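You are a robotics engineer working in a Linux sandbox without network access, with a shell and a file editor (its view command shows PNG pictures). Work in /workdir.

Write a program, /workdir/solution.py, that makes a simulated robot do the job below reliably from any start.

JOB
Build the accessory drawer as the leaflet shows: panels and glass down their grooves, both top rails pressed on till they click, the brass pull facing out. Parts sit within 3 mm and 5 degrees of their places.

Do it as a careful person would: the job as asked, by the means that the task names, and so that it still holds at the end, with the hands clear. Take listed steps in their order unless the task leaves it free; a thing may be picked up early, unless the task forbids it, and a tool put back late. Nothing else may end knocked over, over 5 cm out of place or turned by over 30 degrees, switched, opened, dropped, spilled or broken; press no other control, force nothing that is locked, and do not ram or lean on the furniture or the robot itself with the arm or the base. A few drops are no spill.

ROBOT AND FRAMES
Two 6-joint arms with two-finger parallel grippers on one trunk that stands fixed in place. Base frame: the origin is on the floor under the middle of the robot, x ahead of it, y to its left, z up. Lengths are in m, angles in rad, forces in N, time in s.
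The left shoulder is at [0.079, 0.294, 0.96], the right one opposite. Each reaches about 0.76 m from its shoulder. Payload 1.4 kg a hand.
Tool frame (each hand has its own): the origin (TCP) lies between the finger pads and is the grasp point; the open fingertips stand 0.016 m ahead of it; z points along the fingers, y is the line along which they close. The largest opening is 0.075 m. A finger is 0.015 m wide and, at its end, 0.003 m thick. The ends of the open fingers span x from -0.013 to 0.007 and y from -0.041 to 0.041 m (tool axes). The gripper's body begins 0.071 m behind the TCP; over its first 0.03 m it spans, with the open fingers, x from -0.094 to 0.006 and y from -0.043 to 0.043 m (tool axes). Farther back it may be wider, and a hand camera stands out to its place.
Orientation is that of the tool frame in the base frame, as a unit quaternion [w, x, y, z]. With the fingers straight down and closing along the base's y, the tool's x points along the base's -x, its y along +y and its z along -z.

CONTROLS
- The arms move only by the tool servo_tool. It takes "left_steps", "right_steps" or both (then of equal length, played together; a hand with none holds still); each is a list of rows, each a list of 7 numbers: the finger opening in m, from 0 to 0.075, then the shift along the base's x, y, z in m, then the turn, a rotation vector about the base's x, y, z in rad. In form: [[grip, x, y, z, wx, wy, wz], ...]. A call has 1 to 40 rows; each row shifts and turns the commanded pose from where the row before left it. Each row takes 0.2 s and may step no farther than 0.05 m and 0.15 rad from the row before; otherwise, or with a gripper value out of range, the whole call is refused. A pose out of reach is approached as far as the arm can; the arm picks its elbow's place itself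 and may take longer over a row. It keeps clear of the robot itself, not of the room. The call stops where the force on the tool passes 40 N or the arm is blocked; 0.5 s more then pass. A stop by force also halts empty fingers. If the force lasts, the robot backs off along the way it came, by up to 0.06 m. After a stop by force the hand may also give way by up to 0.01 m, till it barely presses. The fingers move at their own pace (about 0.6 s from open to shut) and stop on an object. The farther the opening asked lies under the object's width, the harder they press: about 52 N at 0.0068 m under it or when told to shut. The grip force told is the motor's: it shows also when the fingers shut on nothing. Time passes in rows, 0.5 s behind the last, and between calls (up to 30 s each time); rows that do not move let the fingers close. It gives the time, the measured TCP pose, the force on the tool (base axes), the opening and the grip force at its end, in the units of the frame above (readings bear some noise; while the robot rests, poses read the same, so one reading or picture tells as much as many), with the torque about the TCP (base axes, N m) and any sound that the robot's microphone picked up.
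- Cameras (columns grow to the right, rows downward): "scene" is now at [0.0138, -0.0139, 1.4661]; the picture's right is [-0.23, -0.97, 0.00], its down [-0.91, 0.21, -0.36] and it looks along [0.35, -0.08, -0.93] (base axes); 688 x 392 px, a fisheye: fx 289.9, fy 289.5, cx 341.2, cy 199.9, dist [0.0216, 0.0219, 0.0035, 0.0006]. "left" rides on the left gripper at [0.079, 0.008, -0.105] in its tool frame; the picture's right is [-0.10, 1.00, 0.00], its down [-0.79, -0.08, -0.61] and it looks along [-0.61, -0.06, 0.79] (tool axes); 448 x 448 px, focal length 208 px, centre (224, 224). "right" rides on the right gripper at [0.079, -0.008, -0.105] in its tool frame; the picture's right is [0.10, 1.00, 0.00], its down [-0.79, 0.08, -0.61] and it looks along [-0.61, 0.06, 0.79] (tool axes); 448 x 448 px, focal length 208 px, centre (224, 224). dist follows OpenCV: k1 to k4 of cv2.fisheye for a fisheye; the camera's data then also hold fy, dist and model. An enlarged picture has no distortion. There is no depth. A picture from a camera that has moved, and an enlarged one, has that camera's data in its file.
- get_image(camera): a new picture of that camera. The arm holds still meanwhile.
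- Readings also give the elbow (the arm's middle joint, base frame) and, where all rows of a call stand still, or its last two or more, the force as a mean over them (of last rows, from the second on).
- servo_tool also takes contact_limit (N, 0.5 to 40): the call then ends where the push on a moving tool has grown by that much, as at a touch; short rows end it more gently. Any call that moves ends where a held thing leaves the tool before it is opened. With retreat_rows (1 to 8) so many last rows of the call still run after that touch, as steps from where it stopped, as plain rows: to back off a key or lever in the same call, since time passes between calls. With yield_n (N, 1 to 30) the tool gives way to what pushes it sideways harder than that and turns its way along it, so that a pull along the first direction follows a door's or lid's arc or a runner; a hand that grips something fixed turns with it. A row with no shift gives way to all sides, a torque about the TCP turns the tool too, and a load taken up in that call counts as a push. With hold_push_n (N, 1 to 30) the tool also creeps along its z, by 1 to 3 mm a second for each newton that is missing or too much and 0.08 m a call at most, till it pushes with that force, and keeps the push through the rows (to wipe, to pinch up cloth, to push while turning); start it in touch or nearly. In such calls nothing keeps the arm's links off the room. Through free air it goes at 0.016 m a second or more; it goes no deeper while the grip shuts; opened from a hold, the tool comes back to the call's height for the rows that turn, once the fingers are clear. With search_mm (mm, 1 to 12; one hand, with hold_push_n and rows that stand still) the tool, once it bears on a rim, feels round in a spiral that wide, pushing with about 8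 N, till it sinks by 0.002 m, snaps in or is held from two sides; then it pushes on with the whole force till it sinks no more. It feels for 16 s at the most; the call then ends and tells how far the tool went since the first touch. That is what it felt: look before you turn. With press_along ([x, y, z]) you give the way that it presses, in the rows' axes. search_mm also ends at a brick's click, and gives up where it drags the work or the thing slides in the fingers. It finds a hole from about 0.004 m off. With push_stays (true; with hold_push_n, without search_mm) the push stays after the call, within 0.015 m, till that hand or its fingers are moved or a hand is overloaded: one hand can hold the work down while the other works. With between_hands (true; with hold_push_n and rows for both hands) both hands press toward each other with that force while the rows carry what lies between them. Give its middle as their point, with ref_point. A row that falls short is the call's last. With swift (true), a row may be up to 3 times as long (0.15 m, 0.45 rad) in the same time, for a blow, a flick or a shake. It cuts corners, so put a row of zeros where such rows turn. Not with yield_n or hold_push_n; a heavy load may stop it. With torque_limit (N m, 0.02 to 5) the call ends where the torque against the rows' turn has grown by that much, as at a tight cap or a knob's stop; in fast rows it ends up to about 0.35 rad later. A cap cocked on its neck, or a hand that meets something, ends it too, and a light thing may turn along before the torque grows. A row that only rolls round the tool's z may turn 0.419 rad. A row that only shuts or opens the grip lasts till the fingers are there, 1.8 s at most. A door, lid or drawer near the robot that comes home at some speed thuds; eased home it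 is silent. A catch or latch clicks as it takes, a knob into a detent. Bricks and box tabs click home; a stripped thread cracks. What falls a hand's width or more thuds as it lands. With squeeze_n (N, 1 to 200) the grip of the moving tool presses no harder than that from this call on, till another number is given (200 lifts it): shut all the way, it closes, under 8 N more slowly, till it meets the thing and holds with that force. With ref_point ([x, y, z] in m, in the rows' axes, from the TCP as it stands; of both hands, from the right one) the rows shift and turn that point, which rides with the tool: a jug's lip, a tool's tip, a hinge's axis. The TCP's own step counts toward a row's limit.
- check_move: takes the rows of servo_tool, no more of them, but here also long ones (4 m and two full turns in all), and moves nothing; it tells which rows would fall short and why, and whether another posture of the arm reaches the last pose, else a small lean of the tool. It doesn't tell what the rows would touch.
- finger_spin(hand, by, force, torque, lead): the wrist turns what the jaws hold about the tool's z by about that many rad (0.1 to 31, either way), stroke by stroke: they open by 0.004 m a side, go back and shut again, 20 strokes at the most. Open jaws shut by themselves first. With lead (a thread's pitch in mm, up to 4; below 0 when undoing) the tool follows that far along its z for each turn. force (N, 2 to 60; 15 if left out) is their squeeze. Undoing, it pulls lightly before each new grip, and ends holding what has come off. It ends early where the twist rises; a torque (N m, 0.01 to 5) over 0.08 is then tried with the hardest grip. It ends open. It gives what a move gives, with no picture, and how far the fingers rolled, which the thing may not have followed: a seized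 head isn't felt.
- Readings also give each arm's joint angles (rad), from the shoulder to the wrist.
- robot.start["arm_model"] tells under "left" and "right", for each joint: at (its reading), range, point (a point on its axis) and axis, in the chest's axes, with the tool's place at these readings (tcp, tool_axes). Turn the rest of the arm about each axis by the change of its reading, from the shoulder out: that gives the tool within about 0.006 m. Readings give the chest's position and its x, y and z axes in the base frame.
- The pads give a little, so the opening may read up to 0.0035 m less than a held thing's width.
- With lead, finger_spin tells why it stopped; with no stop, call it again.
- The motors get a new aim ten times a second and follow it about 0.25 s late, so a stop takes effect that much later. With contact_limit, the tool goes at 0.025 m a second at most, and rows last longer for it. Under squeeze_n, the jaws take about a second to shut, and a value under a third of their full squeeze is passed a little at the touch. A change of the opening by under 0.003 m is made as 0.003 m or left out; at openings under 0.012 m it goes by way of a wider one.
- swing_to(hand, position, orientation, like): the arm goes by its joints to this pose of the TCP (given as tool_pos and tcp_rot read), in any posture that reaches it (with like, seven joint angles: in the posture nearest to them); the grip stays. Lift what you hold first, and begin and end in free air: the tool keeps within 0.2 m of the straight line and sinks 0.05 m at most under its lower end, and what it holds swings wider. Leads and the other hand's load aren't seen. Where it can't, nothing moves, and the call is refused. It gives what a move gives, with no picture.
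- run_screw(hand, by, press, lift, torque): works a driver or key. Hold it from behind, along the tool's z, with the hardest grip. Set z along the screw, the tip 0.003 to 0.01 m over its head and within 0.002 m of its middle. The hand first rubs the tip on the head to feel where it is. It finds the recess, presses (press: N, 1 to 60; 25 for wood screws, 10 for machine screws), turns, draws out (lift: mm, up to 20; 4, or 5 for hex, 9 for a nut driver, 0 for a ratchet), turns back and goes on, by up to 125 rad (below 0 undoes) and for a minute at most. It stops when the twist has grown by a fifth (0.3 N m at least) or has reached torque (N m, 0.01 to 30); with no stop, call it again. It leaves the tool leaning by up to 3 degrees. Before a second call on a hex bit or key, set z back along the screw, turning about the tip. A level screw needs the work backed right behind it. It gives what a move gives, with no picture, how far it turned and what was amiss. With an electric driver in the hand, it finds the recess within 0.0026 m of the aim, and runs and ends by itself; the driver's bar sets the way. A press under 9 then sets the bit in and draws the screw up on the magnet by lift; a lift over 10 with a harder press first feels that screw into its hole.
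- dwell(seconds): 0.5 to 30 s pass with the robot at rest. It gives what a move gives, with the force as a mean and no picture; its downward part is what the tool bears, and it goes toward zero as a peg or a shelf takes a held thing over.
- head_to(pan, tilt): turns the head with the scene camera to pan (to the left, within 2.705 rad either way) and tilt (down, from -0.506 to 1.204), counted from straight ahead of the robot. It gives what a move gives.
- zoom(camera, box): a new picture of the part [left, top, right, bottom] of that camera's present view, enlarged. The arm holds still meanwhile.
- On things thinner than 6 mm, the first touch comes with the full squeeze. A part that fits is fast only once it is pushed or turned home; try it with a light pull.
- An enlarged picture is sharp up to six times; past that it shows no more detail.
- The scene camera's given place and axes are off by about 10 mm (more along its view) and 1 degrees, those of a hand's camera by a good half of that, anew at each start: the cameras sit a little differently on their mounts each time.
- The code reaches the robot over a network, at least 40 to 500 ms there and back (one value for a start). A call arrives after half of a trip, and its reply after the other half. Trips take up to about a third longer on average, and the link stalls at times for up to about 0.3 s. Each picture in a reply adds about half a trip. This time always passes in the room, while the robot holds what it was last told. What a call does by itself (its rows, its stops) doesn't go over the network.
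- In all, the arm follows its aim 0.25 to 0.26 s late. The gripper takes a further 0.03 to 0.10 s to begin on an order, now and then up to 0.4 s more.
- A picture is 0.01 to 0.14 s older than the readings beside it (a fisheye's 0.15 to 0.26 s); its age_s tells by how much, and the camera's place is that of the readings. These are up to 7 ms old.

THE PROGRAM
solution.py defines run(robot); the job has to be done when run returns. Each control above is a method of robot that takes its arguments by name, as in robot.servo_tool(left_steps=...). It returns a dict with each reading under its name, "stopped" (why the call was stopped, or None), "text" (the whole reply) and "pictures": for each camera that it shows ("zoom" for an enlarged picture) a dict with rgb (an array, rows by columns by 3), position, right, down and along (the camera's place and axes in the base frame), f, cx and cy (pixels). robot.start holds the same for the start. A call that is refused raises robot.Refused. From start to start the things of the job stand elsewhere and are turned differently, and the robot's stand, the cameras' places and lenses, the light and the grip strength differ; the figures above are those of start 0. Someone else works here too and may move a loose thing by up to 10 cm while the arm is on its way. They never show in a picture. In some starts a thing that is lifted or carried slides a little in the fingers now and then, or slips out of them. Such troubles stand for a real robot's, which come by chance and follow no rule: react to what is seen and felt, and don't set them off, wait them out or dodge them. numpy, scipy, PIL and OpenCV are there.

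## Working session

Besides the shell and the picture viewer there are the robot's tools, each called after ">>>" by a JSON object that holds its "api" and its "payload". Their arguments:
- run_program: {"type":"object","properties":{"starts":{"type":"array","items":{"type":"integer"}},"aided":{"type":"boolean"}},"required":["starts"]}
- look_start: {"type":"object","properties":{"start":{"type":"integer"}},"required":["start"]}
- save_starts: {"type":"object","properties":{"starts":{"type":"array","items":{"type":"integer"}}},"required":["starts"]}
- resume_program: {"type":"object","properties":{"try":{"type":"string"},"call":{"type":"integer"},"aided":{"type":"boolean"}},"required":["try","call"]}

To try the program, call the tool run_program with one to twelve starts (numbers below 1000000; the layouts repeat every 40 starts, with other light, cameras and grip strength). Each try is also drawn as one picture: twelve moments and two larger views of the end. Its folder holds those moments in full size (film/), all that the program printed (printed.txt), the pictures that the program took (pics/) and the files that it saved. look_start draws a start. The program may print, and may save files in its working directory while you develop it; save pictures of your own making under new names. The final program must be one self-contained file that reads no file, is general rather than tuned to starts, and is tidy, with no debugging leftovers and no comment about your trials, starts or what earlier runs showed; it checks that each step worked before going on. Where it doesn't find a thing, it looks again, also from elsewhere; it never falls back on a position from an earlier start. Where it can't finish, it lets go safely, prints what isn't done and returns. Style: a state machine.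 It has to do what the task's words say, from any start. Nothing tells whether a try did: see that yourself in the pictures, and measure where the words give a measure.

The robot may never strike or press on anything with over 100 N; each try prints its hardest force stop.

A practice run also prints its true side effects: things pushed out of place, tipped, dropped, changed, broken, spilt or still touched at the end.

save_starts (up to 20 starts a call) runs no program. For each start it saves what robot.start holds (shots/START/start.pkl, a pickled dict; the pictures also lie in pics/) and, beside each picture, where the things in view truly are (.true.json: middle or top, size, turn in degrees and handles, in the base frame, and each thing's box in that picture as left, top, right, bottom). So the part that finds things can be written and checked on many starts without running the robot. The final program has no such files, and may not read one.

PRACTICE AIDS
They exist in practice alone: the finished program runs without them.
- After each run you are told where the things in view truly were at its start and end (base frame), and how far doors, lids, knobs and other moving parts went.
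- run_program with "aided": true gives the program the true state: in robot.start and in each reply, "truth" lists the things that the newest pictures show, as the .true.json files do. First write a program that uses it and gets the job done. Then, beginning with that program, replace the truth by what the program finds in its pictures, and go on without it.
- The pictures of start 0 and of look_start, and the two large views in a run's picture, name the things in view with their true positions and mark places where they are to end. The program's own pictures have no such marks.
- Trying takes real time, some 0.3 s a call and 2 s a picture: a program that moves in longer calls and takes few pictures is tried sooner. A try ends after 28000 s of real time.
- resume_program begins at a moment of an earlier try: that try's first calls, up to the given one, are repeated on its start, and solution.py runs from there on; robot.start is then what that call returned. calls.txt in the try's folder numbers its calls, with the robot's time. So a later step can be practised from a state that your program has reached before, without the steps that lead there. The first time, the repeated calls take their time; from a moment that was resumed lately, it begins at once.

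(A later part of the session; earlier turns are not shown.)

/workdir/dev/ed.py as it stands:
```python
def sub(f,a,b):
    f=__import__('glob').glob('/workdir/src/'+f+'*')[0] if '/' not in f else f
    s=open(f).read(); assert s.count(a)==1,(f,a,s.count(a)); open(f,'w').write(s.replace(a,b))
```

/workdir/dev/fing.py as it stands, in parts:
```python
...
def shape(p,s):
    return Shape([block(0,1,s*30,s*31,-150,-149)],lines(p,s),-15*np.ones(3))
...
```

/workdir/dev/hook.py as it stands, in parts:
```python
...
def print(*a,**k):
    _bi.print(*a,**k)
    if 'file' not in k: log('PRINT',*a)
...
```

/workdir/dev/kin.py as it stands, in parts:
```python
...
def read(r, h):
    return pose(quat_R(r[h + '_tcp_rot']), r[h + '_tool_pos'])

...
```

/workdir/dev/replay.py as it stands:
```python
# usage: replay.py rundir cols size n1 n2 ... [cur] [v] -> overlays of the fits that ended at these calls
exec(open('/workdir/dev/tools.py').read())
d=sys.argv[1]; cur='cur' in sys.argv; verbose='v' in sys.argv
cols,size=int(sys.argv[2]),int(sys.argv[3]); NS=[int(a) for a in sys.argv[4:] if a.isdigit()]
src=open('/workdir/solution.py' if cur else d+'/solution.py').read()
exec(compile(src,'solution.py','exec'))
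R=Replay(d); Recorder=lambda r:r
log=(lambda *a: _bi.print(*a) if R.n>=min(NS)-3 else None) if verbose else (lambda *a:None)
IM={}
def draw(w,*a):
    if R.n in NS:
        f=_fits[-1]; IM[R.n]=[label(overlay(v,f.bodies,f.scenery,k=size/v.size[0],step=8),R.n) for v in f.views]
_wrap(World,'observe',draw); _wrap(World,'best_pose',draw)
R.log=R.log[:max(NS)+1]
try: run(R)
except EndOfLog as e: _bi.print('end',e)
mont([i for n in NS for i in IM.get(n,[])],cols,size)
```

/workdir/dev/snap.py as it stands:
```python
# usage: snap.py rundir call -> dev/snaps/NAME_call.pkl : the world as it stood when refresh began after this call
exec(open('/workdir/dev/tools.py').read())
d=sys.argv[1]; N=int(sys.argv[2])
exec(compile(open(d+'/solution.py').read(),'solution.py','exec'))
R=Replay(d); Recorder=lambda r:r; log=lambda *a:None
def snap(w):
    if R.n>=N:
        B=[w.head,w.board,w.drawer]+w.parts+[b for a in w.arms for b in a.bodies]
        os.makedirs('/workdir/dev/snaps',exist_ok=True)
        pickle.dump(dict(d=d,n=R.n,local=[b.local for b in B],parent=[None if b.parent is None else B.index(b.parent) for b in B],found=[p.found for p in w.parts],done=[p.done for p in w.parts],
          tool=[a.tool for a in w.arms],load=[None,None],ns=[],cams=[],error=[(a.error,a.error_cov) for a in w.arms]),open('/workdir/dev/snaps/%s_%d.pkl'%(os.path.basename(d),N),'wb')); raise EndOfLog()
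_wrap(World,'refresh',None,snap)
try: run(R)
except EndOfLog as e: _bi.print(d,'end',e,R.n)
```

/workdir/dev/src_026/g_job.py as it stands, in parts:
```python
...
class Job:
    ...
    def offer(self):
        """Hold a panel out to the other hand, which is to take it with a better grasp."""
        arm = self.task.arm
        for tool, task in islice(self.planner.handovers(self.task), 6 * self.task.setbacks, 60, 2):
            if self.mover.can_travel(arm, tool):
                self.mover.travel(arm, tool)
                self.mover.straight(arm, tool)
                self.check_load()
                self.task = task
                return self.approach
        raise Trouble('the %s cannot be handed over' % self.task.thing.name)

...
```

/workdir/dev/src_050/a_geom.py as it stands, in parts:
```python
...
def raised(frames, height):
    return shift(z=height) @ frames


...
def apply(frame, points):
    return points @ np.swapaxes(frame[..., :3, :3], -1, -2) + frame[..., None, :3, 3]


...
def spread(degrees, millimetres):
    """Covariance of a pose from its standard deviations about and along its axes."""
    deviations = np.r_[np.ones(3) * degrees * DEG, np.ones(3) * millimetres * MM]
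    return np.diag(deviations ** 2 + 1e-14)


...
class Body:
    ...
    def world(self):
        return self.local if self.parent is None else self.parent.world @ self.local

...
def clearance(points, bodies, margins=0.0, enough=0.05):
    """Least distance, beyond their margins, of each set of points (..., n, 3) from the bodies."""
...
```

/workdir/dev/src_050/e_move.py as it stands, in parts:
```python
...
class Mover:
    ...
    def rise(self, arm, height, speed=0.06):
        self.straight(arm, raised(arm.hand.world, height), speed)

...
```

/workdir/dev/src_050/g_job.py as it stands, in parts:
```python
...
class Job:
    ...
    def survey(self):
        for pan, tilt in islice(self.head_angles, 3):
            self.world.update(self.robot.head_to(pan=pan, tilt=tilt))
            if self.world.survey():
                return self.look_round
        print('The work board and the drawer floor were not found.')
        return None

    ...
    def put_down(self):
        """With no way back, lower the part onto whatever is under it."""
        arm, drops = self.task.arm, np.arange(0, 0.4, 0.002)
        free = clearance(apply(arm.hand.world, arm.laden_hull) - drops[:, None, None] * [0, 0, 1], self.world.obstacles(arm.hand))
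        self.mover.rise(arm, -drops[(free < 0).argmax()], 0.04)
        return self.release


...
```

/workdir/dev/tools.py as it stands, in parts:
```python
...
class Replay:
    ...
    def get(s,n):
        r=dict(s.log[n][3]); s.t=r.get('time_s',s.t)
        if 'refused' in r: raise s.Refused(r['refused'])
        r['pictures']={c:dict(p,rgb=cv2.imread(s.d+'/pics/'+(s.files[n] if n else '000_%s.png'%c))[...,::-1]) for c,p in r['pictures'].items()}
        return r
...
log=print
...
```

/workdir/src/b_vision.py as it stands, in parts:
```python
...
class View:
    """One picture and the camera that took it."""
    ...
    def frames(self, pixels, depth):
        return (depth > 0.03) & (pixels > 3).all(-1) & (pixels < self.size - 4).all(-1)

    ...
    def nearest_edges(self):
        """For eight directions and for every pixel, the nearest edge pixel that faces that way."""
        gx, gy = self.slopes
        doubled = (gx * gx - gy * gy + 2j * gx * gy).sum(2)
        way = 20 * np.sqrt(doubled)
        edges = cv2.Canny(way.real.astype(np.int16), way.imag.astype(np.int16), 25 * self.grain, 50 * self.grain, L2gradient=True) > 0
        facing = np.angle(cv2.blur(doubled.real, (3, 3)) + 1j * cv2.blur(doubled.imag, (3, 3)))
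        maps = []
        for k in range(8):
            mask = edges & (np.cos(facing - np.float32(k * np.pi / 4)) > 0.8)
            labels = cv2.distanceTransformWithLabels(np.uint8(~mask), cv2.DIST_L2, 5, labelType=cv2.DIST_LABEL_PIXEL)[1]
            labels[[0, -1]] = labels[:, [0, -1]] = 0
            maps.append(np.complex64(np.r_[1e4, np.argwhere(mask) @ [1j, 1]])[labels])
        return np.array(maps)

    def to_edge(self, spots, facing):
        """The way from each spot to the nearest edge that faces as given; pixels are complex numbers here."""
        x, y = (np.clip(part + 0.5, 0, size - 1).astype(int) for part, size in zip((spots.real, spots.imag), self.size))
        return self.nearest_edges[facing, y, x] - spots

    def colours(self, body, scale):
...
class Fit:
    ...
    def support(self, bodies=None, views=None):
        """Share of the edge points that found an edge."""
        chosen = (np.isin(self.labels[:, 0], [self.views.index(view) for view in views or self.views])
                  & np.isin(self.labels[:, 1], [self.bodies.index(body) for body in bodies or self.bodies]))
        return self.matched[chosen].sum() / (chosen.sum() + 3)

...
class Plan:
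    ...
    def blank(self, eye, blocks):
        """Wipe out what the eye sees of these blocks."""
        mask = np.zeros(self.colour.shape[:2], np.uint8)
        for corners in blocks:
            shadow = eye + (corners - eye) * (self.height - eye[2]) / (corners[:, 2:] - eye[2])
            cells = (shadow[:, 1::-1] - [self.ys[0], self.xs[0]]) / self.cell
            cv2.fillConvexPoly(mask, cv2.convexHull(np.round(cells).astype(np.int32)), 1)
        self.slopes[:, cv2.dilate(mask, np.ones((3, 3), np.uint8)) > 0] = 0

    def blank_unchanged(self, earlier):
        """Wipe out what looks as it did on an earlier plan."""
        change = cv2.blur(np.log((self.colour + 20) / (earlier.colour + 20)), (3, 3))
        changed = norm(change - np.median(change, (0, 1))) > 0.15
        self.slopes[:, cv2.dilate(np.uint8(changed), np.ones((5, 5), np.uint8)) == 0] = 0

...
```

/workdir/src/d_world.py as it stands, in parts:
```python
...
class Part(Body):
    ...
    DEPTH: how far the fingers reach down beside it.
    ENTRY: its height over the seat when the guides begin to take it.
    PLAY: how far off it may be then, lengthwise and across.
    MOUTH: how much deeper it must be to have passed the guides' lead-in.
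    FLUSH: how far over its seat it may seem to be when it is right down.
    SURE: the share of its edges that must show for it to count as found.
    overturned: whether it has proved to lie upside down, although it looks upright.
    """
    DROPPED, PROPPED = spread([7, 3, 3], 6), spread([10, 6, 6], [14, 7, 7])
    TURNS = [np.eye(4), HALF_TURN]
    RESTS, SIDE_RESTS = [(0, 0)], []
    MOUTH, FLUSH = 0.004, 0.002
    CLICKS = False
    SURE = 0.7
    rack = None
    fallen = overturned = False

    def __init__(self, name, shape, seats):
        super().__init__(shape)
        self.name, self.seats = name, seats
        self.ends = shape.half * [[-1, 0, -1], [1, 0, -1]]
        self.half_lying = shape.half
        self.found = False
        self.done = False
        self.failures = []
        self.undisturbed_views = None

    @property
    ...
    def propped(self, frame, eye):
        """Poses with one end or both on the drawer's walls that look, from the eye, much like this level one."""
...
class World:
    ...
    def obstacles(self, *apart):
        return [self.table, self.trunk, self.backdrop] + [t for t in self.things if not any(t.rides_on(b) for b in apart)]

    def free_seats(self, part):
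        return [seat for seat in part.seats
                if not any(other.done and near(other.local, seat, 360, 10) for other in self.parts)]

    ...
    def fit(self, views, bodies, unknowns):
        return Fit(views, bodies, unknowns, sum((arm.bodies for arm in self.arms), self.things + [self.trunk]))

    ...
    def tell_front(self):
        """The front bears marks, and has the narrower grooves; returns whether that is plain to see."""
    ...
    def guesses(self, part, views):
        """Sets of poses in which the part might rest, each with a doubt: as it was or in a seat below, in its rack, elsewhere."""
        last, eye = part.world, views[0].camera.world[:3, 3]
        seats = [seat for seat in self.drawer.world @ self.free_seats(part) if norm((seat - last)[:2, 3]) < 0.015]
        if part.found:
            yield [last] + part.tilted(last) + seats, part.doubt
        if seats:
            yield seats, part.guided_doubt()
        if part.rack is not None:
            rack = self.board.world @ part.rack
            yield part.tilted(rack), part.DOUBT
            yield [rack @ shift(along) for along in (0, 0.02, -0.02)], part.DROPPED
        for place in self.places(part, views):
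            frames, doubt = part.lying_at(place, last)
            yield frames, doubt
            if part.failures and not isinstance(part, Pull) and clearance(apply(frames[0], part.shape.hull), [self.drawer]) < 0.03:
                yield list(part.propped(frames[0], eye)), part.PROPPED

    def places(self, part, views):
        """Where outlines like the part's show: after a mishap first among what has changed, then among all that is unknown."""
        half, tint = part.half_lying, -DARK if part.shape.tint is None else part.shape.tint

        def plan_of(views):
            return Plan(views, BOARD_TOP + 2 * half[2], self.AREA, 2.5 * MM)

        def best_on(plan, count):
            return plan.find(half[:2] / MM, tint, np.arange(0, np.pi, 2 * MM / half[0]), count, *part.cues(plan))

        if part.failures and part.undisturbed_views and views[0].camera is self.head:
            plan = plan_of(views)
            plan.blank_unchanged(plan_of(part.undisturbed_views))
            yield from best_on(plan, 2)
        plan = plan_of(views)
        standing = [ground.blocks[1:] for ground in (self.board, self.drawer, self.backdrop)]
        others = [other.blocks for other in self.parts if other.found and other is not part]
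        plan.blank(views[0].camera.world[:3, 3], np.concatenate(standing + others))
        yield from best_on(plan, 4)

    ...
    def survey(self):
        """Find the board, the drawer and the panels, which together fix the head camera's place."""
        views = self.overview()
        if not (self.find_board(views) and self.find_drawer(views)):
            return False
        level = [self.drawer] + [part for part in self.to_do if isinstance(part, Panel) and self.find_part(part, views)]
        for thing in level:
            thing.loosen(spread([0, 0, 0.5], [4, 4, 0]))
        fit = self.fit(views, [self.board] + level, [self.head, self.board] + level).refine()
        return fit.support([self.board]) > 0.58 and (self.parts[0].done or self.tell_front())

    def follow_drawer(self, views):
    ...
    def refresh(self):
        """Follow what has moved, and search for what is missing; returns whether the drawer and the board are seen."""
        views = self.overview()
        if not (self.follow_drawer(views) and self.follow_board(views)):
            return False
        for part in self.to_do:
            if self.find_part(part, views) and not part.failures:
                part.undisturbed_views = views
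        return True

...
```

```bash
cd /workdir && export OMP_NUM_THREADS=1; python3 -c "
import cv2; print(cv2.imread('runs/049_start305/pics/008_zoom.png').shape)"; cat > /tmp/e.py <<'E'
exec(open('dev/ed.py').read())
sub('b_','''        """For eight directions and for every pixel, the nearest edge pixel that faces that way."""
''','''        """A list of edge pixels; and for eight directions and every pixel, which of them is the nearest that faces that way."""
''')
sub('b_','''        maps = []
        for k in range(8):
            mask = edges & (np.cos(facing - np.float32(k * np.pi / 4)) > 0.8)
            labels = cv2.distanceTransformWithLabels(np.uint8(~mask), cv2.DIST_L2, 5, labelType=cv2.DIST_LABEL_PIXEL)[1]
            labels[[0, -1]] = labels[:, [0, -1]] = 0
            maps.append(np.complex64(np.r_[1e4, np.argwhere(mask) @ [1j, 1]])[labels])
        return np.array(maps)
''','''        pixels, maps = np.complex64([1e4]), np.zeros((8, *edges.shape), np.uint16)
        for k in range(8):
            mask = edges & (np.cos(facing - np.float32(k * np.pi / 4)) > 0.8)
            labels = cv2.distanceTransformWithLabels(np.uint8(~mask), cv2.DIST_L2, 5, labelType=cv2.DIST_LABEL_PIXEL)[1]
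            labels[[0, -1]] = labels[:, [0, -1]] = 0
            maps[k] = np.where(labels, labels + len(pixels) - 1, 0)
            pixels = np.r_[pixels, np.complex64(np.argwhere(mask) @ [1j, 1])]
        return pixels, maps
'''.replace('np.uint16','np.int32'))
sub('b_','''        return self.nearest_edges[facing, y, x] - spots
''','''        pixels, maps = self.nearest_edges
        return pixels[maps[facing, y, x]] - spots
''')
sub('d_','''        self.undisturbed_views = None
''','''        self.earlier_pictures = None
''')
sub('d_','''        if part.failures and part.undisturbed_views and views[0].camera is self.head:
            plan = plan_of(views)
            plan.blank_unchanged(plan_of(part.undisturbed_views))
''','''        if part.failures and part.earlier_pictures and views[0].camera is self.head:
            plan = plan_of(views)
            plan.blank_unchanged(plan_of(View(picture, self.head) for picture in part.earlier_pictures))
''')
sub('d_','''                part.undisturbed_views = views
''','''                part.earlier_pictures = [view.lens for view in views]
''')
E
python3 /tmp/e.py; sed -i 's/p.undisturbed_views=\[View(\(.*\),w.head) for/p.earlier_pictures=[\1 for/' dev/fallen2.py; python3 dev/fallen2.py start315 | cut -c1-200
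for s in 185 186 187 190 191 192; do echo "== $s"; grep -h "DROP\|PRINT\|TASK\|PUSH\| rest " runs/050_start$s/dbg.txt | sed -n '/DROP/,$p' | grep -v "rest.* 0.[0-3]" | cut -c1-118 | head -16; done
```

```text
(688, 688, 3)
049_start315_246.pkl glass pane False (476.0 50.8 923.3 | y43.9 p-1.7 r-0.1) 0.09 0.11 0.11 0.40 0.53 0.22 0.53 0.40 0.25 0.37 0.38 0.27 12s
    true {((0.461, 0.037, 0.807), 36.0, 90, (0.764, 0.85))}
== 185
DROP first side panel (21.6 -0.4 163.8 | y95.9 p0.1 r0.4)
PRINT watch: TEST let go of first side panel
   165 rest first side panel 0.53 (461.9 37.0 774.5 | y149.8 p1.8 r81.8)
   167 rest first side panel 0.48 (403.4 464.5 764.1 | y-0.7 p0.7 r-90.1)
   169 rest first side panel 0.70 (427.9 24.0 805.1 | y154.3 p-14.0 r74.7)
   170 rest first side panel 0.63 (357.2 517.5 776.4 | y89.8 p-1.0 r-45.8)
TASK first side panel left to drawer floor take (72.1 -0.0 21.0 | y-0.0 p49.0 r180.0) goal (139.0 0.0 51.6 | y-90.0 p0
PRINT descend: the first side panel has moved
   188 rest first side panel 0.67 (427.9 24.0 804.2 | y154.2 p-13.9 r74.7)
   196 rest first side panel 0.70 (427.8 24.0 805.0 | y154.3 p-14.0 r74.7)
   197 rest first side panel 0.45 (407.3 469.1 770.8 | y-0.8 p0.4 r-57.7)
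   200 rest first side panel 0.63 (341.3 529.9 769.2 | y91.7 p-5.8 r-87.1)
TASK first side panel left to drawer floor take (72.1 -0.0 21.0 | y-0.0 p49.0 r180.0) goal (139.0 0.0 51.6 | y-90.0 p0
PRINT descend: the first side panel has moved
   219 rest first side panel 0.71 (428.2 23.8 804.5 | y154.2 p-13.6 r74.7)
   226 rest first side panel 0.57 (461.3 37.4 776.0 | y149.9 p1.4 r78.1)
== 186
DROP second top rail (123.5 -47.0 148.8 | y116.0 p0.8 r-0.2)
PRINT watch: TEST let go of second top rail
   317 rest second top rail 0.41 (291.7 -88.9 887.2 | y-86.7 p-0.4 r24.7)
   319 rest second top rail 0.97 (321.8 -86.5 821.6 | y106.4 p-25.9 r23.7)
   320 rest second top rail 0.64 (346.1 -100.8 771.8 | y93.9 p0.8 r18.1)
   321 rest second top rail 0.41 (321.1 -79.9 823.6 | y75.7 p38.0 r12.2)
   322 rest second top rail 0.54 (194.2 182.8 752.2 | y91.5 p-0.4 r-12.2)
   323 rest second top rail 0.50 (374.9 524.3 749.0 | y1.1 p-0.7 r-8.9)
   324 rest second top rail 0.55 (191.5 196.8 761.0 | y92.5 p-5.0 r-12.2)
   325 rest second top rail 0.57 (193.5 160.4 757.1 | y90.4 p4.8 r-12.2)
TASK second top rail right to drawer floor take (-11.1 -0.0 12.8 | y-0.0 p14.0 r180.0) goal (-139.0 0.0 94.0 | y90.0 p
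PRINT Not done: brass pull.
== 187
DROP glass pane (65.1 -107.1 169.3 | y-162.2 p-0.4 r0.5)
PRINT watch: TEST let go of glass pane
   289 rest glass pane 0.42 (406.4 -74.3 769.8 | y83.3 p-0.1 r100.7)
   290 rest glass pane 0.85 (389.1 -65.4 808.6 | y74.8 p16.3 r97.1)
   292 rest glass pane 0.84 (389.8 -65.4 807.6 | y74.9 p16.2 r97.1)
   293 rest glass pane 0.41 (406.4 -76.0 769.7 | y83.3 p-0.1 r100.7)
   294 rest glass pane 0.84 (389.0 -65.4 808.6 | y74.8 p16.3 r97.1)
   295 rest glass pane 0.50 (369.0 217.3 767.1 | y90.7 p-0.4 r104.4)
   296 rest glass pane 0.47 (373.4 -366.2 765.6 | y90.6 p-0.3 r107.2)
   298 rest glass pane 0.50 (414.3 2.3 772.4 | y82.8 p0.8 r100.1)
TASK glass pane left to None take (2.1 10.1 -3.0 | y-7.0 p-0.0 r90.0)
PRINT lift: the left arm was stopped: stopped in row 6 (left hand): the held thing left the tool; the commanded pose i
   331 rest glass pane 0.73 (379.2 -67.1 819.5 | y75.2 p15.9 r99.3)
   334 rest glass pane 0.41 (402.3 -76.9 769.7 | y83.4 p-0.2 r100.8)
   335 rest glass pane 0.83 (385.5 -64.0 808.4 | y74.9 p16.5 r97.2)
   337 rest glass pane 0.84 (385.7 -64.1 808.0 | y74.9 p16.4 r97.1)
== 190
DROP glass pane (115.6 -72.8 169.0 | y-165.4 p-0.3 r1.0)
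PRINT watch: TEST let go of glass pane
   238 rest glass pane 0.93 (316.6 -178.5 814.4 | y109.8 p20.0 r97.1)
   240 rest glass pane 0.89 (317.9 -180.5 813.2 | y109.9 p19.7 r95.4)
   242 rest glass pane 0.94 (316.6 -178.5 814.3 | y109.8 p20.0 r97.1)
   244 rest glass pane 0.47 (426.5 163.0 842.8 | y-88.2 p2.3 r105.3)
   248 rest glass pane 0.44 (275.7 -105.1 843.9 | y114.2 p2.2 r96.9)
TASK glass pane right to None take (-0.0 9.5 -3.0 | y-180.0 p0.0 r-90.0)
TASK glass pane left to drawer floor take (-39.2 0.0 22.5 | y180.0 p35.0 r180.0) goal (0.0 -99.0 51.6 | y0.0 p0.0 r0.0
PRINT Not done: first top rail, second top rail, brass pull.
== 191
DROP glass pane (98.7 -87.8 170.7 | y168.0 p-0.2 r0.1)
PRINT watch: TEST let go of glass pane
   305 rest glass pane 0.47 (162.3 -672.4 755.3 | y105.9 p0.0 r-88.9)
   328 rest glass pane 0.41 (400.9 214.9 771.6 | y91.3 p0.2 r128.9)
   330 rest glass pane 0.42 (402.2 176.9 773.1 | y91.5 p1.0 r128.7)
   331 rest glass pane 0.41 (417.9 175.7 837.1 | y87.1 p-28.1 r99.1)
PRINT search: the glass pane is not to be seen
   402 rest glass pane 0.40 (497.7 341.8 764.4 | y0.7 p1.4 r104.7)
PRINT search: the glass pane is not to be seen
   459 rest glass pane 0.47 (162.4 -672.4 755.3 | y105.8 p0.0 r-88.9)
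   482 rest glass pane 0.40 (400.3 220.0 771.0 | y91.3 p0.1 r128.1)
   484 rest glass pane 0.41 (401.9 170.9 771.3 | y91.4 p0.4 r127.8)
PRINT search: the glass pane is not to be seen
   533 rest glass pane 0.48 (162.0 -657.3 755.2 | y105.8 p0.0 r-89.1)
   555 rest glass pane 0.40 (400.9 217.4 771.5 | y91.4 p0.2 r128.9)
   557 rest glass pane 0.42 (401.8 173.3 771.8 | y91.4 p0.3 r129.1)
== 192
DROP glass pane (36.9 -108.6 164.1 | y170.9 p0.6 r0.6)
PRINT watch: TEST let go of glass pane
   298 rest glass pane 0.51 (402.4 -260.0 767.8 | y90.4 p1.5 r96.0)
   323 rest glass pane 0.49 (409.0 316.5 768.0 | y91.1 p-0.5 r97.7)
   339 rest glass pane 0.64 (515.0 -377.5 769.9 | y179.3 p4.9 r72.2)
   341 rest glass pane 0.65 (513.2 -377.7 770.2 | y179.3 p4.9 r72.8)
   342 rest glass pane 0.42 (468.3 -380.8 771.9 | y179.4 p4.8 r55.7)
TASK glass pane right to None take (2.1 10.1 -3.0 | y-7.0 p-0.0 r90.0)
TASK glass pane right to None take (2.1 17.7 -3.0 | y-7.0 p-0.0 r90.0)
TASK glass pane right to None take (127.2 16.6 0.0 | y-28.0 p0.0 r90.0)
PRINT straddle: the right arm was stopped: stopped in row 4 (right hand): the force on the tool passed its limit at 40
   377 rest glass pane 0.51 (404.1 -257.5 767.1 | y-90.2 p-2.9 r-92.8)
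   416 rest glass pane 0.63 (513.9 -371.8 770.6 | y-0.1 p-5.6 r-78.2)
   417 rest glass pane 0.46 (564.3 -371.9 775.2 | y179.9 p5.4 r78.3)
   418 rest glass pane 0.54 (537.7 -371.9 772.9 | y-0.1 p-5.6 r-78.3)
   419 rest glass pane 0.57 (457.9 -371.7 765.2 | y-0.1 p-5.6 r-78.2)
```

```bash
cd /workdir && export OMP_NUM_THREADS=1; sed -n '/DROP/,$p' runs/050_start185/dbg.txt | grep -v "top rail\|brass\|best glass\|best second\|best first\|best drawer" | cut -c1-140 | head -50; python3 - <<'E'
exec(open('/workdir/dev/tools.py').read())
R=Replay('runs/050_start185'); seen=set()
for e in R.log[160:]:
    for t in e[3].get('truth',[]) or []:
        k=str({k:t[k] for k in t if k not in('name','box','size')})
        if t['name']=='side panel' and k not in seen: seen.add(k); print(e[0],k)
E
python3 dev/replay.py runs/050_start185 3 440 165 169 180 182 2>&1 | tail -3
```

```text
DROP first side panel (21.6 -0.4 163.8 | y95.9 p0.1 r0.4)
   149 HEARD thud
   grip 0.0452
PRINT watch: TEST let go of first side panel
149 227s RECOVER
   grip 0.0
   grip 0.0319
153 234s LOOK_ROUND
   158 rest first side panel 0.11 (461.2 -24.4 910.0 | y-30.0 p-1.0 r-1.2)
   159 rest first side panel 0.23 (566.2 200.8 783.6 | y2.2 p0.0 r-0.1)
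   160 rest first side panel 0.26 (571.0 203.8 783.7 | y2.6 p-0.6 r0.3)
   161 rest first side panel 0.30 (482.3 -58.4 775.8 | y150.7 p-1.3 r-106.9)
   162 rest first side panel 0.24 (443.7 -37.6 820.7 | y145.2 p36.1 r-90.8)
   163 rest first side panel 0.34 (417.3 -22.3 779.1 | y150.9 p-1.7 r-105.7)
   164 rest first side panel 0.31 (384.3 -18.0 843.4 | y154.2 p-11.8 r-106.1)
   165 rest first side panel 0.53 (461.9 37.0 774.5 | y149.8 p1.8 r81.8)
   166 rest first side panel 0.35 (417.5 20.7 835.8 | y153.5 p-11.2 r74.9)
   167 rest first side panel 0.48 (403.4 464.5 764.1 | y-0.7 p0.7 r-90.1)
   168 rest first side panel 0.26 (441.5 18.5 780.5 | y150.8 p-1.7 r108.0)
   169 rest first side panel 0.70 (427.9 24.0 805.1 | y154.3 p-14.0 r74.7)
   170 rest first side panel 0.63 (357.2 517.5 776.4 | y89.8 p-1.0 r-45.8)
175 240s PLAN
TASK first side panel left to drawer floor take (72.1 -0.0 21.0 | y-0.0 p49.0 r180.0) goal (139.0 0.0 51.6 | y-90.0 p0.0 r0.0) ()
175 240s APPROACH
   178 obsm l[2.6 -0.0 -0.5|12.0 -14.1 -10.2] M 78/72 T 17/68 d[-0.0 -0.0 -0.2|-0.8 -1.4 -0.2]
179 348s DESCEND
   181 obsm l[2.5 0.4 -0.6|13.3 -14.0 -10.8] M 83 T 17 d[0.4 0.0 -0.0|0.0 0.0 -0.1]
PRINT descend: the first side panel has moved
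181 351s RECOVER
   grip 0.0319
183 358s LOOK_ROUND
   188 rest first side panel 0.67 (427.9 24.0 804.2 | y154.2 p-13.9 r74.7)
   189 rest first side panel 0.22 (568.1 203.3 783.6 | y3.2 p-0.0 r-0.0)
   190 rest first side panel 0.22 (570.5 203.8 783.2 | y2.7 p-0.4 r0.2)
   191 rest first side panel 0.34 (419.2 -14.1 780.6 | y151.3 p-2.6 r-105.9)
   192 rest first side panel 0.31 (384.2 -17.7 843.3 | y154.3 p-12.0 r-106.2)
   193 rest first side panel 0.29 (468.4 5.6 777.1 | y150.1 p0.9 r104.5)
   194 rest first side panel 0.32 (427.0 17.7 828.7 | y150.7 p-1.4 r75.1)
   195 rest first side panel 0.25 (444.0 17.5 778.7 | y150.4 p-0.3 r108.7)
   196 rest first side panel 0.70 (427.8 24.0 805.0 | y154.3 p-14.0 r74.7)
   197 rest first side panel 0.45 (407.3 469.1 770.8 | y-0.8 p0.4 r-57.7)
   198 rest first side panel 0.21 (452.6 38.1 788.4 | y157.3 p1.8 r56.3)
   199 rest first side panel 0.34 (433.2 43.7 835.7 | y154.0 p-11.1 r73.8)
   200 rest first side panel 0.63 (341.3 529.9 769.2 | y91.7 p-5.8 r-87.1)
205 363s PLAN
TASK first side panel left to drawer floor take (72.1 -0.0 21.0 | y-0.0 p49.0 r180.0) goal (139.0 0.0 51.6 | y-90.0 p0.0 r0.0) ()
205 363s APPROACH
   208 obsn l[2.5 0.1 -0.5|12.7 -14.0 -10.4] M 83/75 T 17/70 d[-0.0 0.0 -0.3|-0.9 -0.8 0.0]
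209 450s DESCEND
   211 obsm l[2.6 0.3 -0.6|13.3 -14.0 -10.9] M 81 T 18 d[0.1 -0.0 0.1|0.0 0.2 -0.0]
160 {'centre': [0.457, -0.007, 0.8], 'yaw': -119.0, 'tilt': 0, 'foot_top_z': [0.764, 0.835]}
160 {'centre': [0.555, 0.291, 0.784], 'yaw': -90.0, 'tilt': 0, 'foot_top_z': [0.748, 0.819]}
335 {'centre': [0.457, -0.006, 0.8], 'yaw': -119.0, 'tilt': 2, 'foot_top_z': [0.764, 0.836]}
watch: TEST let go of first side panel
descend: the first side panel has moved
end (183, 'servo_tool')
```

View /tmp/a.png

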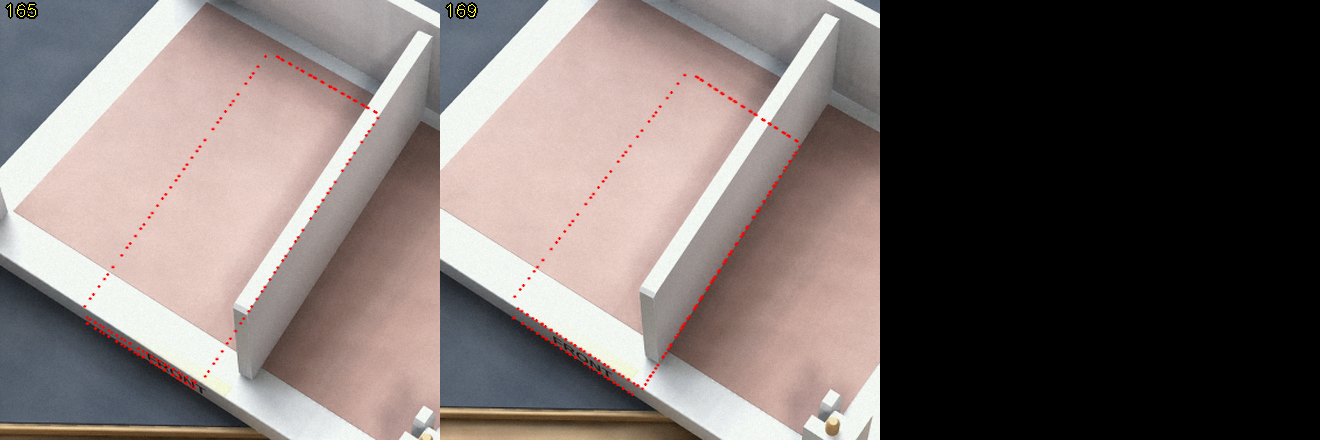

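```bash
cd /workdir && export OMP_NUM_THREADS=1; python3 dev/snap.py runs/050_start185 153 | tail -1; cat > /tmp/e.py <<'E'
exec(open('dev/ed.py').read())
sub('d_','''    DROPPED, PROPPED = spread([7, 3, 3], 6), spread([10, 6, 6], [14, 7, 7])
''','''    DROPPED, TUMBLED = spread([7, 3, 3], 6), spread([10, 6, 6], [14, 9, 7])
''')
sub('d_','''                yield list(part.propped(frames[0], eye)), part.PROPPED
''','''                yield list(part.propped(frames[0], eye)), part.TUMBLED
''')
sub('d_','''        """Sets of poses in which the part might rest, each with a doubt: as it was or in a seat below, in its rack, elsewhere."""
''','''        """Sets of poses in which the part might rest, each with a doubt: as it was, in a seat or its rack, below, elsewhere."""
''')
sub('d_','''        last, eye = part.world, views[0].camera.world[:3, 3]
''','''        last, eye, fall = part.world, views[0].camera.world[:3, 3], self.fall(part.hull, part)
''')
sub('d_','''        for place in self.places(part, views):
''','''        if part.failures and fall > 0.02:
            yield [raised(last, -fall)], part.TUMBLED
        for place in self.places(part, views):
''')
sub('d_','''    def free_seats(self, part):
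''','''    def fall(self, points, *apart):
        """How far these points can sink until they meet something."""
        drops = np.arange(0, 0.4, 0.002)
        return drops[(clearance(points - drops[:, None, None] * [0, 0, 1], self.obstacles(*apart)) < 0).argmax()]

    def free_seats(self, part):
''')
sub('g_','''        arm, drops = self.task.arm, np.arange(0, 0.4, 0.002)
        free = clearance(apply(arm.hand.world, arm.laden_hull) - drops[:, None, None] * [0, 0, 1], self.world.obstacles(arm.hand))
        self.mover.rise(arm, -drops[(free < 0).argmax()], 0.04)
''','''        arm = self.task.arm
        self.mover.rise(arm, -self.world.fall(apply(arm.hand.world, arm.laden_hull), arm.hand), 0.04)
''')
E
python3 /tmp/e.py;  python3 dev/fallen2.py start185 v| cut -c1-200
```

```text
runs/050_start185 end  154
050_start185_153.pkl first side panel True (428.1 24.0 804.9 | y154.3 p-13.9 r74.7) 0.11(461.2 -24.4 910.0 | y-30.0 p-1.0 r-1.2)
 0.15(550.4 216.1 783.6 | y-1.1 p-0.0 r6.5)
 0.22(557.8 202.4 784.0 | y5.4 p-0.2 r-0.2)
 0.38(432.6 -19.7 847.6 | y-30.4 p-2.5 r1.9)
 0.30(482.3 -58.4 775.8 | y150.7 p-1.3 r-106.9)
 0.25(443.5 -37.6 821.0 | y145.2 p36.1 r-90.7)
 0.34(417.3 -22.3 779.1 | y150.9 p-1.7 r-105.7)
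 0.28(384.4 -22.0 856.6 | y150.7 p-1.2 r-104.1)
 0.53(461.9 37.0 774.5 | y149.8 p1.8 r81.8)
 0.34(431.3 42.9 840.4 | y153.9 p-10.8 r73.8)
 0.48(403.4 464.5 764.1 | y-0.7 p0.7 r-90.1)
 0.26(441.5 18.5 780.5 | y150.8 p-1.7 r108.0)
 0.69(428.1 24.0 804.9 | y154.3 p-13.9 r74.7)
 0.63(357.2 517.5 776.4 | y89.8 p-1.0 r-45.8)
 9s
    true {((0.555, 0.291, 0.784), -90.0, 0, (0.748, 0.819)), ((0.457, -0.007, 0.8), -119.0, 0, (0.764, 0.835))}
```

```bash
cd /workdir && export OMP_NUM_THREADS=1; cat > /tmp/e.py <<'E'
exec(open('dev/ed.py').read())
sub('d_','''        last, eye, fall = part.world, views[0].camera.world[:3, 3], self.fall(part.hull, part)
''','''        last, eye = part.world, views[0].camera.world[:3, 3]
''')
sub('d_','''        if part.failures and fall > 0.02:
''','''        fall = self.fall(apply(last, part.shape.hull * [0.8, 1, 1]), part)
        if part.failures and fall > 0.02:
''')
E
python3 /tmp/e.py;  python3 dev/fallen2.py start185 v| cut -c1-200 | head -6; sed -n '/DROP/,$p' runs/050_start187/dbg.txt | grep -v " best \|rest" | cut -c1-150 | head -60
```

```text
050_start185_153.pkl first side panel True (453.3 -15.5 798.8 | y-29.6 p0.1 r-0.0) 0.11(461.2 -24.4 910.0 | y-30.0 p-1.0 r-1.2)
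 0.15(550.4 216.1 783.6 | y-1.1 p-0.0 r6.5)
 0.22(557.8 202.4 784.0 | y5.4 p-0.2 r-0.2)
 0.94(453.3 -15.5 798.8 | y-29.6 p0.1 r-0.0)
 0.30(482.3 -58.4 775.8 | y150.7 p-1.3 r-106.9)
 0.25(443.5 -37.6 821.0 | y145.2 p36.1 r-90.7)
DROP glass pane (65.1 -107.1 169.3 | y-162.2 p-0.4 r0.5)
   grip 0.0447
PRINT watch: TEST let go of glass pane
277 493s RECOVER
   grip 0.0
   grip 0.0279
281 500s LOOK_ROUND
302 506s PLAN
TASK glass pane left to None take (2.1 10.1 -3.0 | y-7.0 p-0.0 r90.0)
302 506s APPROACH
   305 obs l[-0.9 1.4 -0.1|12.2 -8.0 -1.9] M 84/76 T 88/89 d[-0.2 0.1 0.1|0.6 -1.2 1.1]
306 556s STRADDLE
   308 obs l[-1.1 1.7 -0.1|9.8 -8.4 -1.5] M 85 T 90 d[0.2 0.1 -0.1|-0.0 0.4 -0.6]
   310 obs l[-1.1 1.8 -0.1|9.5 -8.7 -1.1] M 85 T 87 d[-0.0 0.0 0.0|0.1 0.1 -0.0]
   312 obs l[-1.0 1.6 0.1|9.4 -9.0 -1.0] M 84 T 89 d[0.0 -0.0 0.0|0.4 -0.0 0.4]
   314 obs l[-1.2 1.8 -0.0|9.9 -8.7 -1.1] M 86 T 87 d[0.2 -0.0 -0.1|-0.0 -0.4 -0.7]
   317 obs l[-1.1 1.6 0.1|10.4 -8.7 -0.4] M 87 T 89 d[-0.2 -0.0 -0.0|0.1 0.2 0.7]
   319 obs l[-1.2 1.4 0.1|10.3 -8.2 -1.6] M 86 T 90 d[0.0 -0.1 -0.1|0.1 -0.5 -0.3]
   321 obs l[-1.2 1.7 -0.1|10.3 -8.4 -0.9] M 86 T 87 d[0.0 0.1 0.1|-0.0 0.2 -0.5]
321 582s GRASP
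   grip 0.0648
322 586s LIFT
PRINT lift: the left arm was stopped: stopped in row 6 (left hand): the held thing left the tool; the commanded pose is now the measured one
323 588s RECOVER
   grip 0.0
   grip 0.075
326 594s LOOK_ROUND
347 601s PLAN
TASK glass pane right to None take (-120.0 0.0 -3.9 | y0.0 p76.0 r0.0)
347 601s APPROACH
   350 obs r[1.4 0.8 0.2|9.6 -0.7 12.1] M 82/68 T 45/89 d[-1.1 -1.3 -1.7|5.9 -2.5 2.0]
351 649s DESCEND
   353 obsm r[1.3 0.3 0.2|8.8 -0.6 12.2] M 81 T 38 d[0.1 -0.0 -0.4|0.0 1.1 -0.0]
   355 obsm r[1.2 0.1 0.1|7.8 -1.1 11.6] M 82 T 41 d[-0.3 -0.0 -0.0|-0.0 0.4 -0.0]
355 658s GRASP
   grip 0.0036
356 665s LIFT
   359 obs r[1.3 0.3 0.2|8.0 -2.1 11.2] M 81/77 T 84/92 d[-0.1 0.5 -0.1|4.1 -0.2 5.6]
360 674s CARRY
360 674s OFFER
   lookout (437.7 -165.1 980.6 | y-39.7 p14.2 r-107.5)
   366 obs r[-1.1 0.3 -0.0|-9.1 7.2 10.1] M 86/74 T 91/85 d[0.2 0.4 0.5|0.8 0.9 0.0]
366 690s APPROACH
TASK glass pane left to drawer floor take (-1.9 0.0 22.6 | y-0.0 p-7.0 r180.0) goal (0.0 -99.0 51.6 | y0.0 p0.0 r0.0) ()
   meeting (518.4 -75.8 937.6 | y39.9 p20.3 r-79.9)
   369 obs l[-0.5 1.5 0.5|4.7 -2.6 -13.3] M 77/81 T 72/88 d[-0.1 -0.0 0.1|-0.1 0.2 0.0]
370 710s DESCEND
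   372 obs l[-0.4 1.4 0.5|4.6 -2.4 -13.3] M 84 T 87 d[0.1 -0.0 0.1|-0.0 0.3 -0.2]
   374 obs l[-0.4 1.4 0.4|5.0 -2.5 -13.1] M 83 T 78 d[-0.1 -0.0 0.0|-0.0 -0.1 0.1]
374 716s GRASP
   grip 0.0036
   grip 0.0318
380 734s LIFT
   383 obs l[-0.2 1.4 0.3|5.1 -5.0 -12.4] M 80/79 T 68/86 d[0.2 0.2 -0.1|0.0 -0.0 -0.4]
383 736s CARRY
   387 obs l[-0.9 -2.3 0.1|1.4 14.3 -0.2] M 81/79 T 91/92 d[0.1 0.0 -0.1|-0.4 0.1 -0.1]
387 750s WATCH
   lookout (388.6 -183.2 917.7 | y-90.0 p63.0 r180.0)
   390 obs r[-1.1 1.5 -0.4|-3.0 6.0 12.3] M 87
390 767s ALIGN
```

```bash
cd /workdir && export OMP_NUM_THREADS=1; timeout 60 python3 dev/mem.py runs/050_start188 cur | tail -8; sh dev/mk
```

```text
8 Fit best_of rss 239 peak 239
8 Fit best_of rss 240 peak 266
12 Fit pulled rss 243 peak 292
16 Fit best_of rss 297 peak 333
16 Fit best_of rss 367 peak 367
16 Fit best_of rss 355 peak 390
end (197, 'check_move')
180 391
```

```bash
cd /workdir && export OMP_NUM_THREADS=1; cat > /tmp/e.py <<'E'
exec(open('dev/ed.py').read())
sub('d_','''        return fit.support([self.board]) > 0.58 and (self.parts[0].done or self.tell_front())
''','''        return fit.support([self.board]) > 0.58
''')
sub('g_','''            if self.world.survey():
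''','''            if self.world.survey() and (self.world.parts[0].done or self.world.tell_front()):
''')
E
python3 /tmp/e.py; timeout 60 python3 dev/mem.py runs/050_start188 cur | tail -4; sh dev/mk
```

```text
(no output)
```

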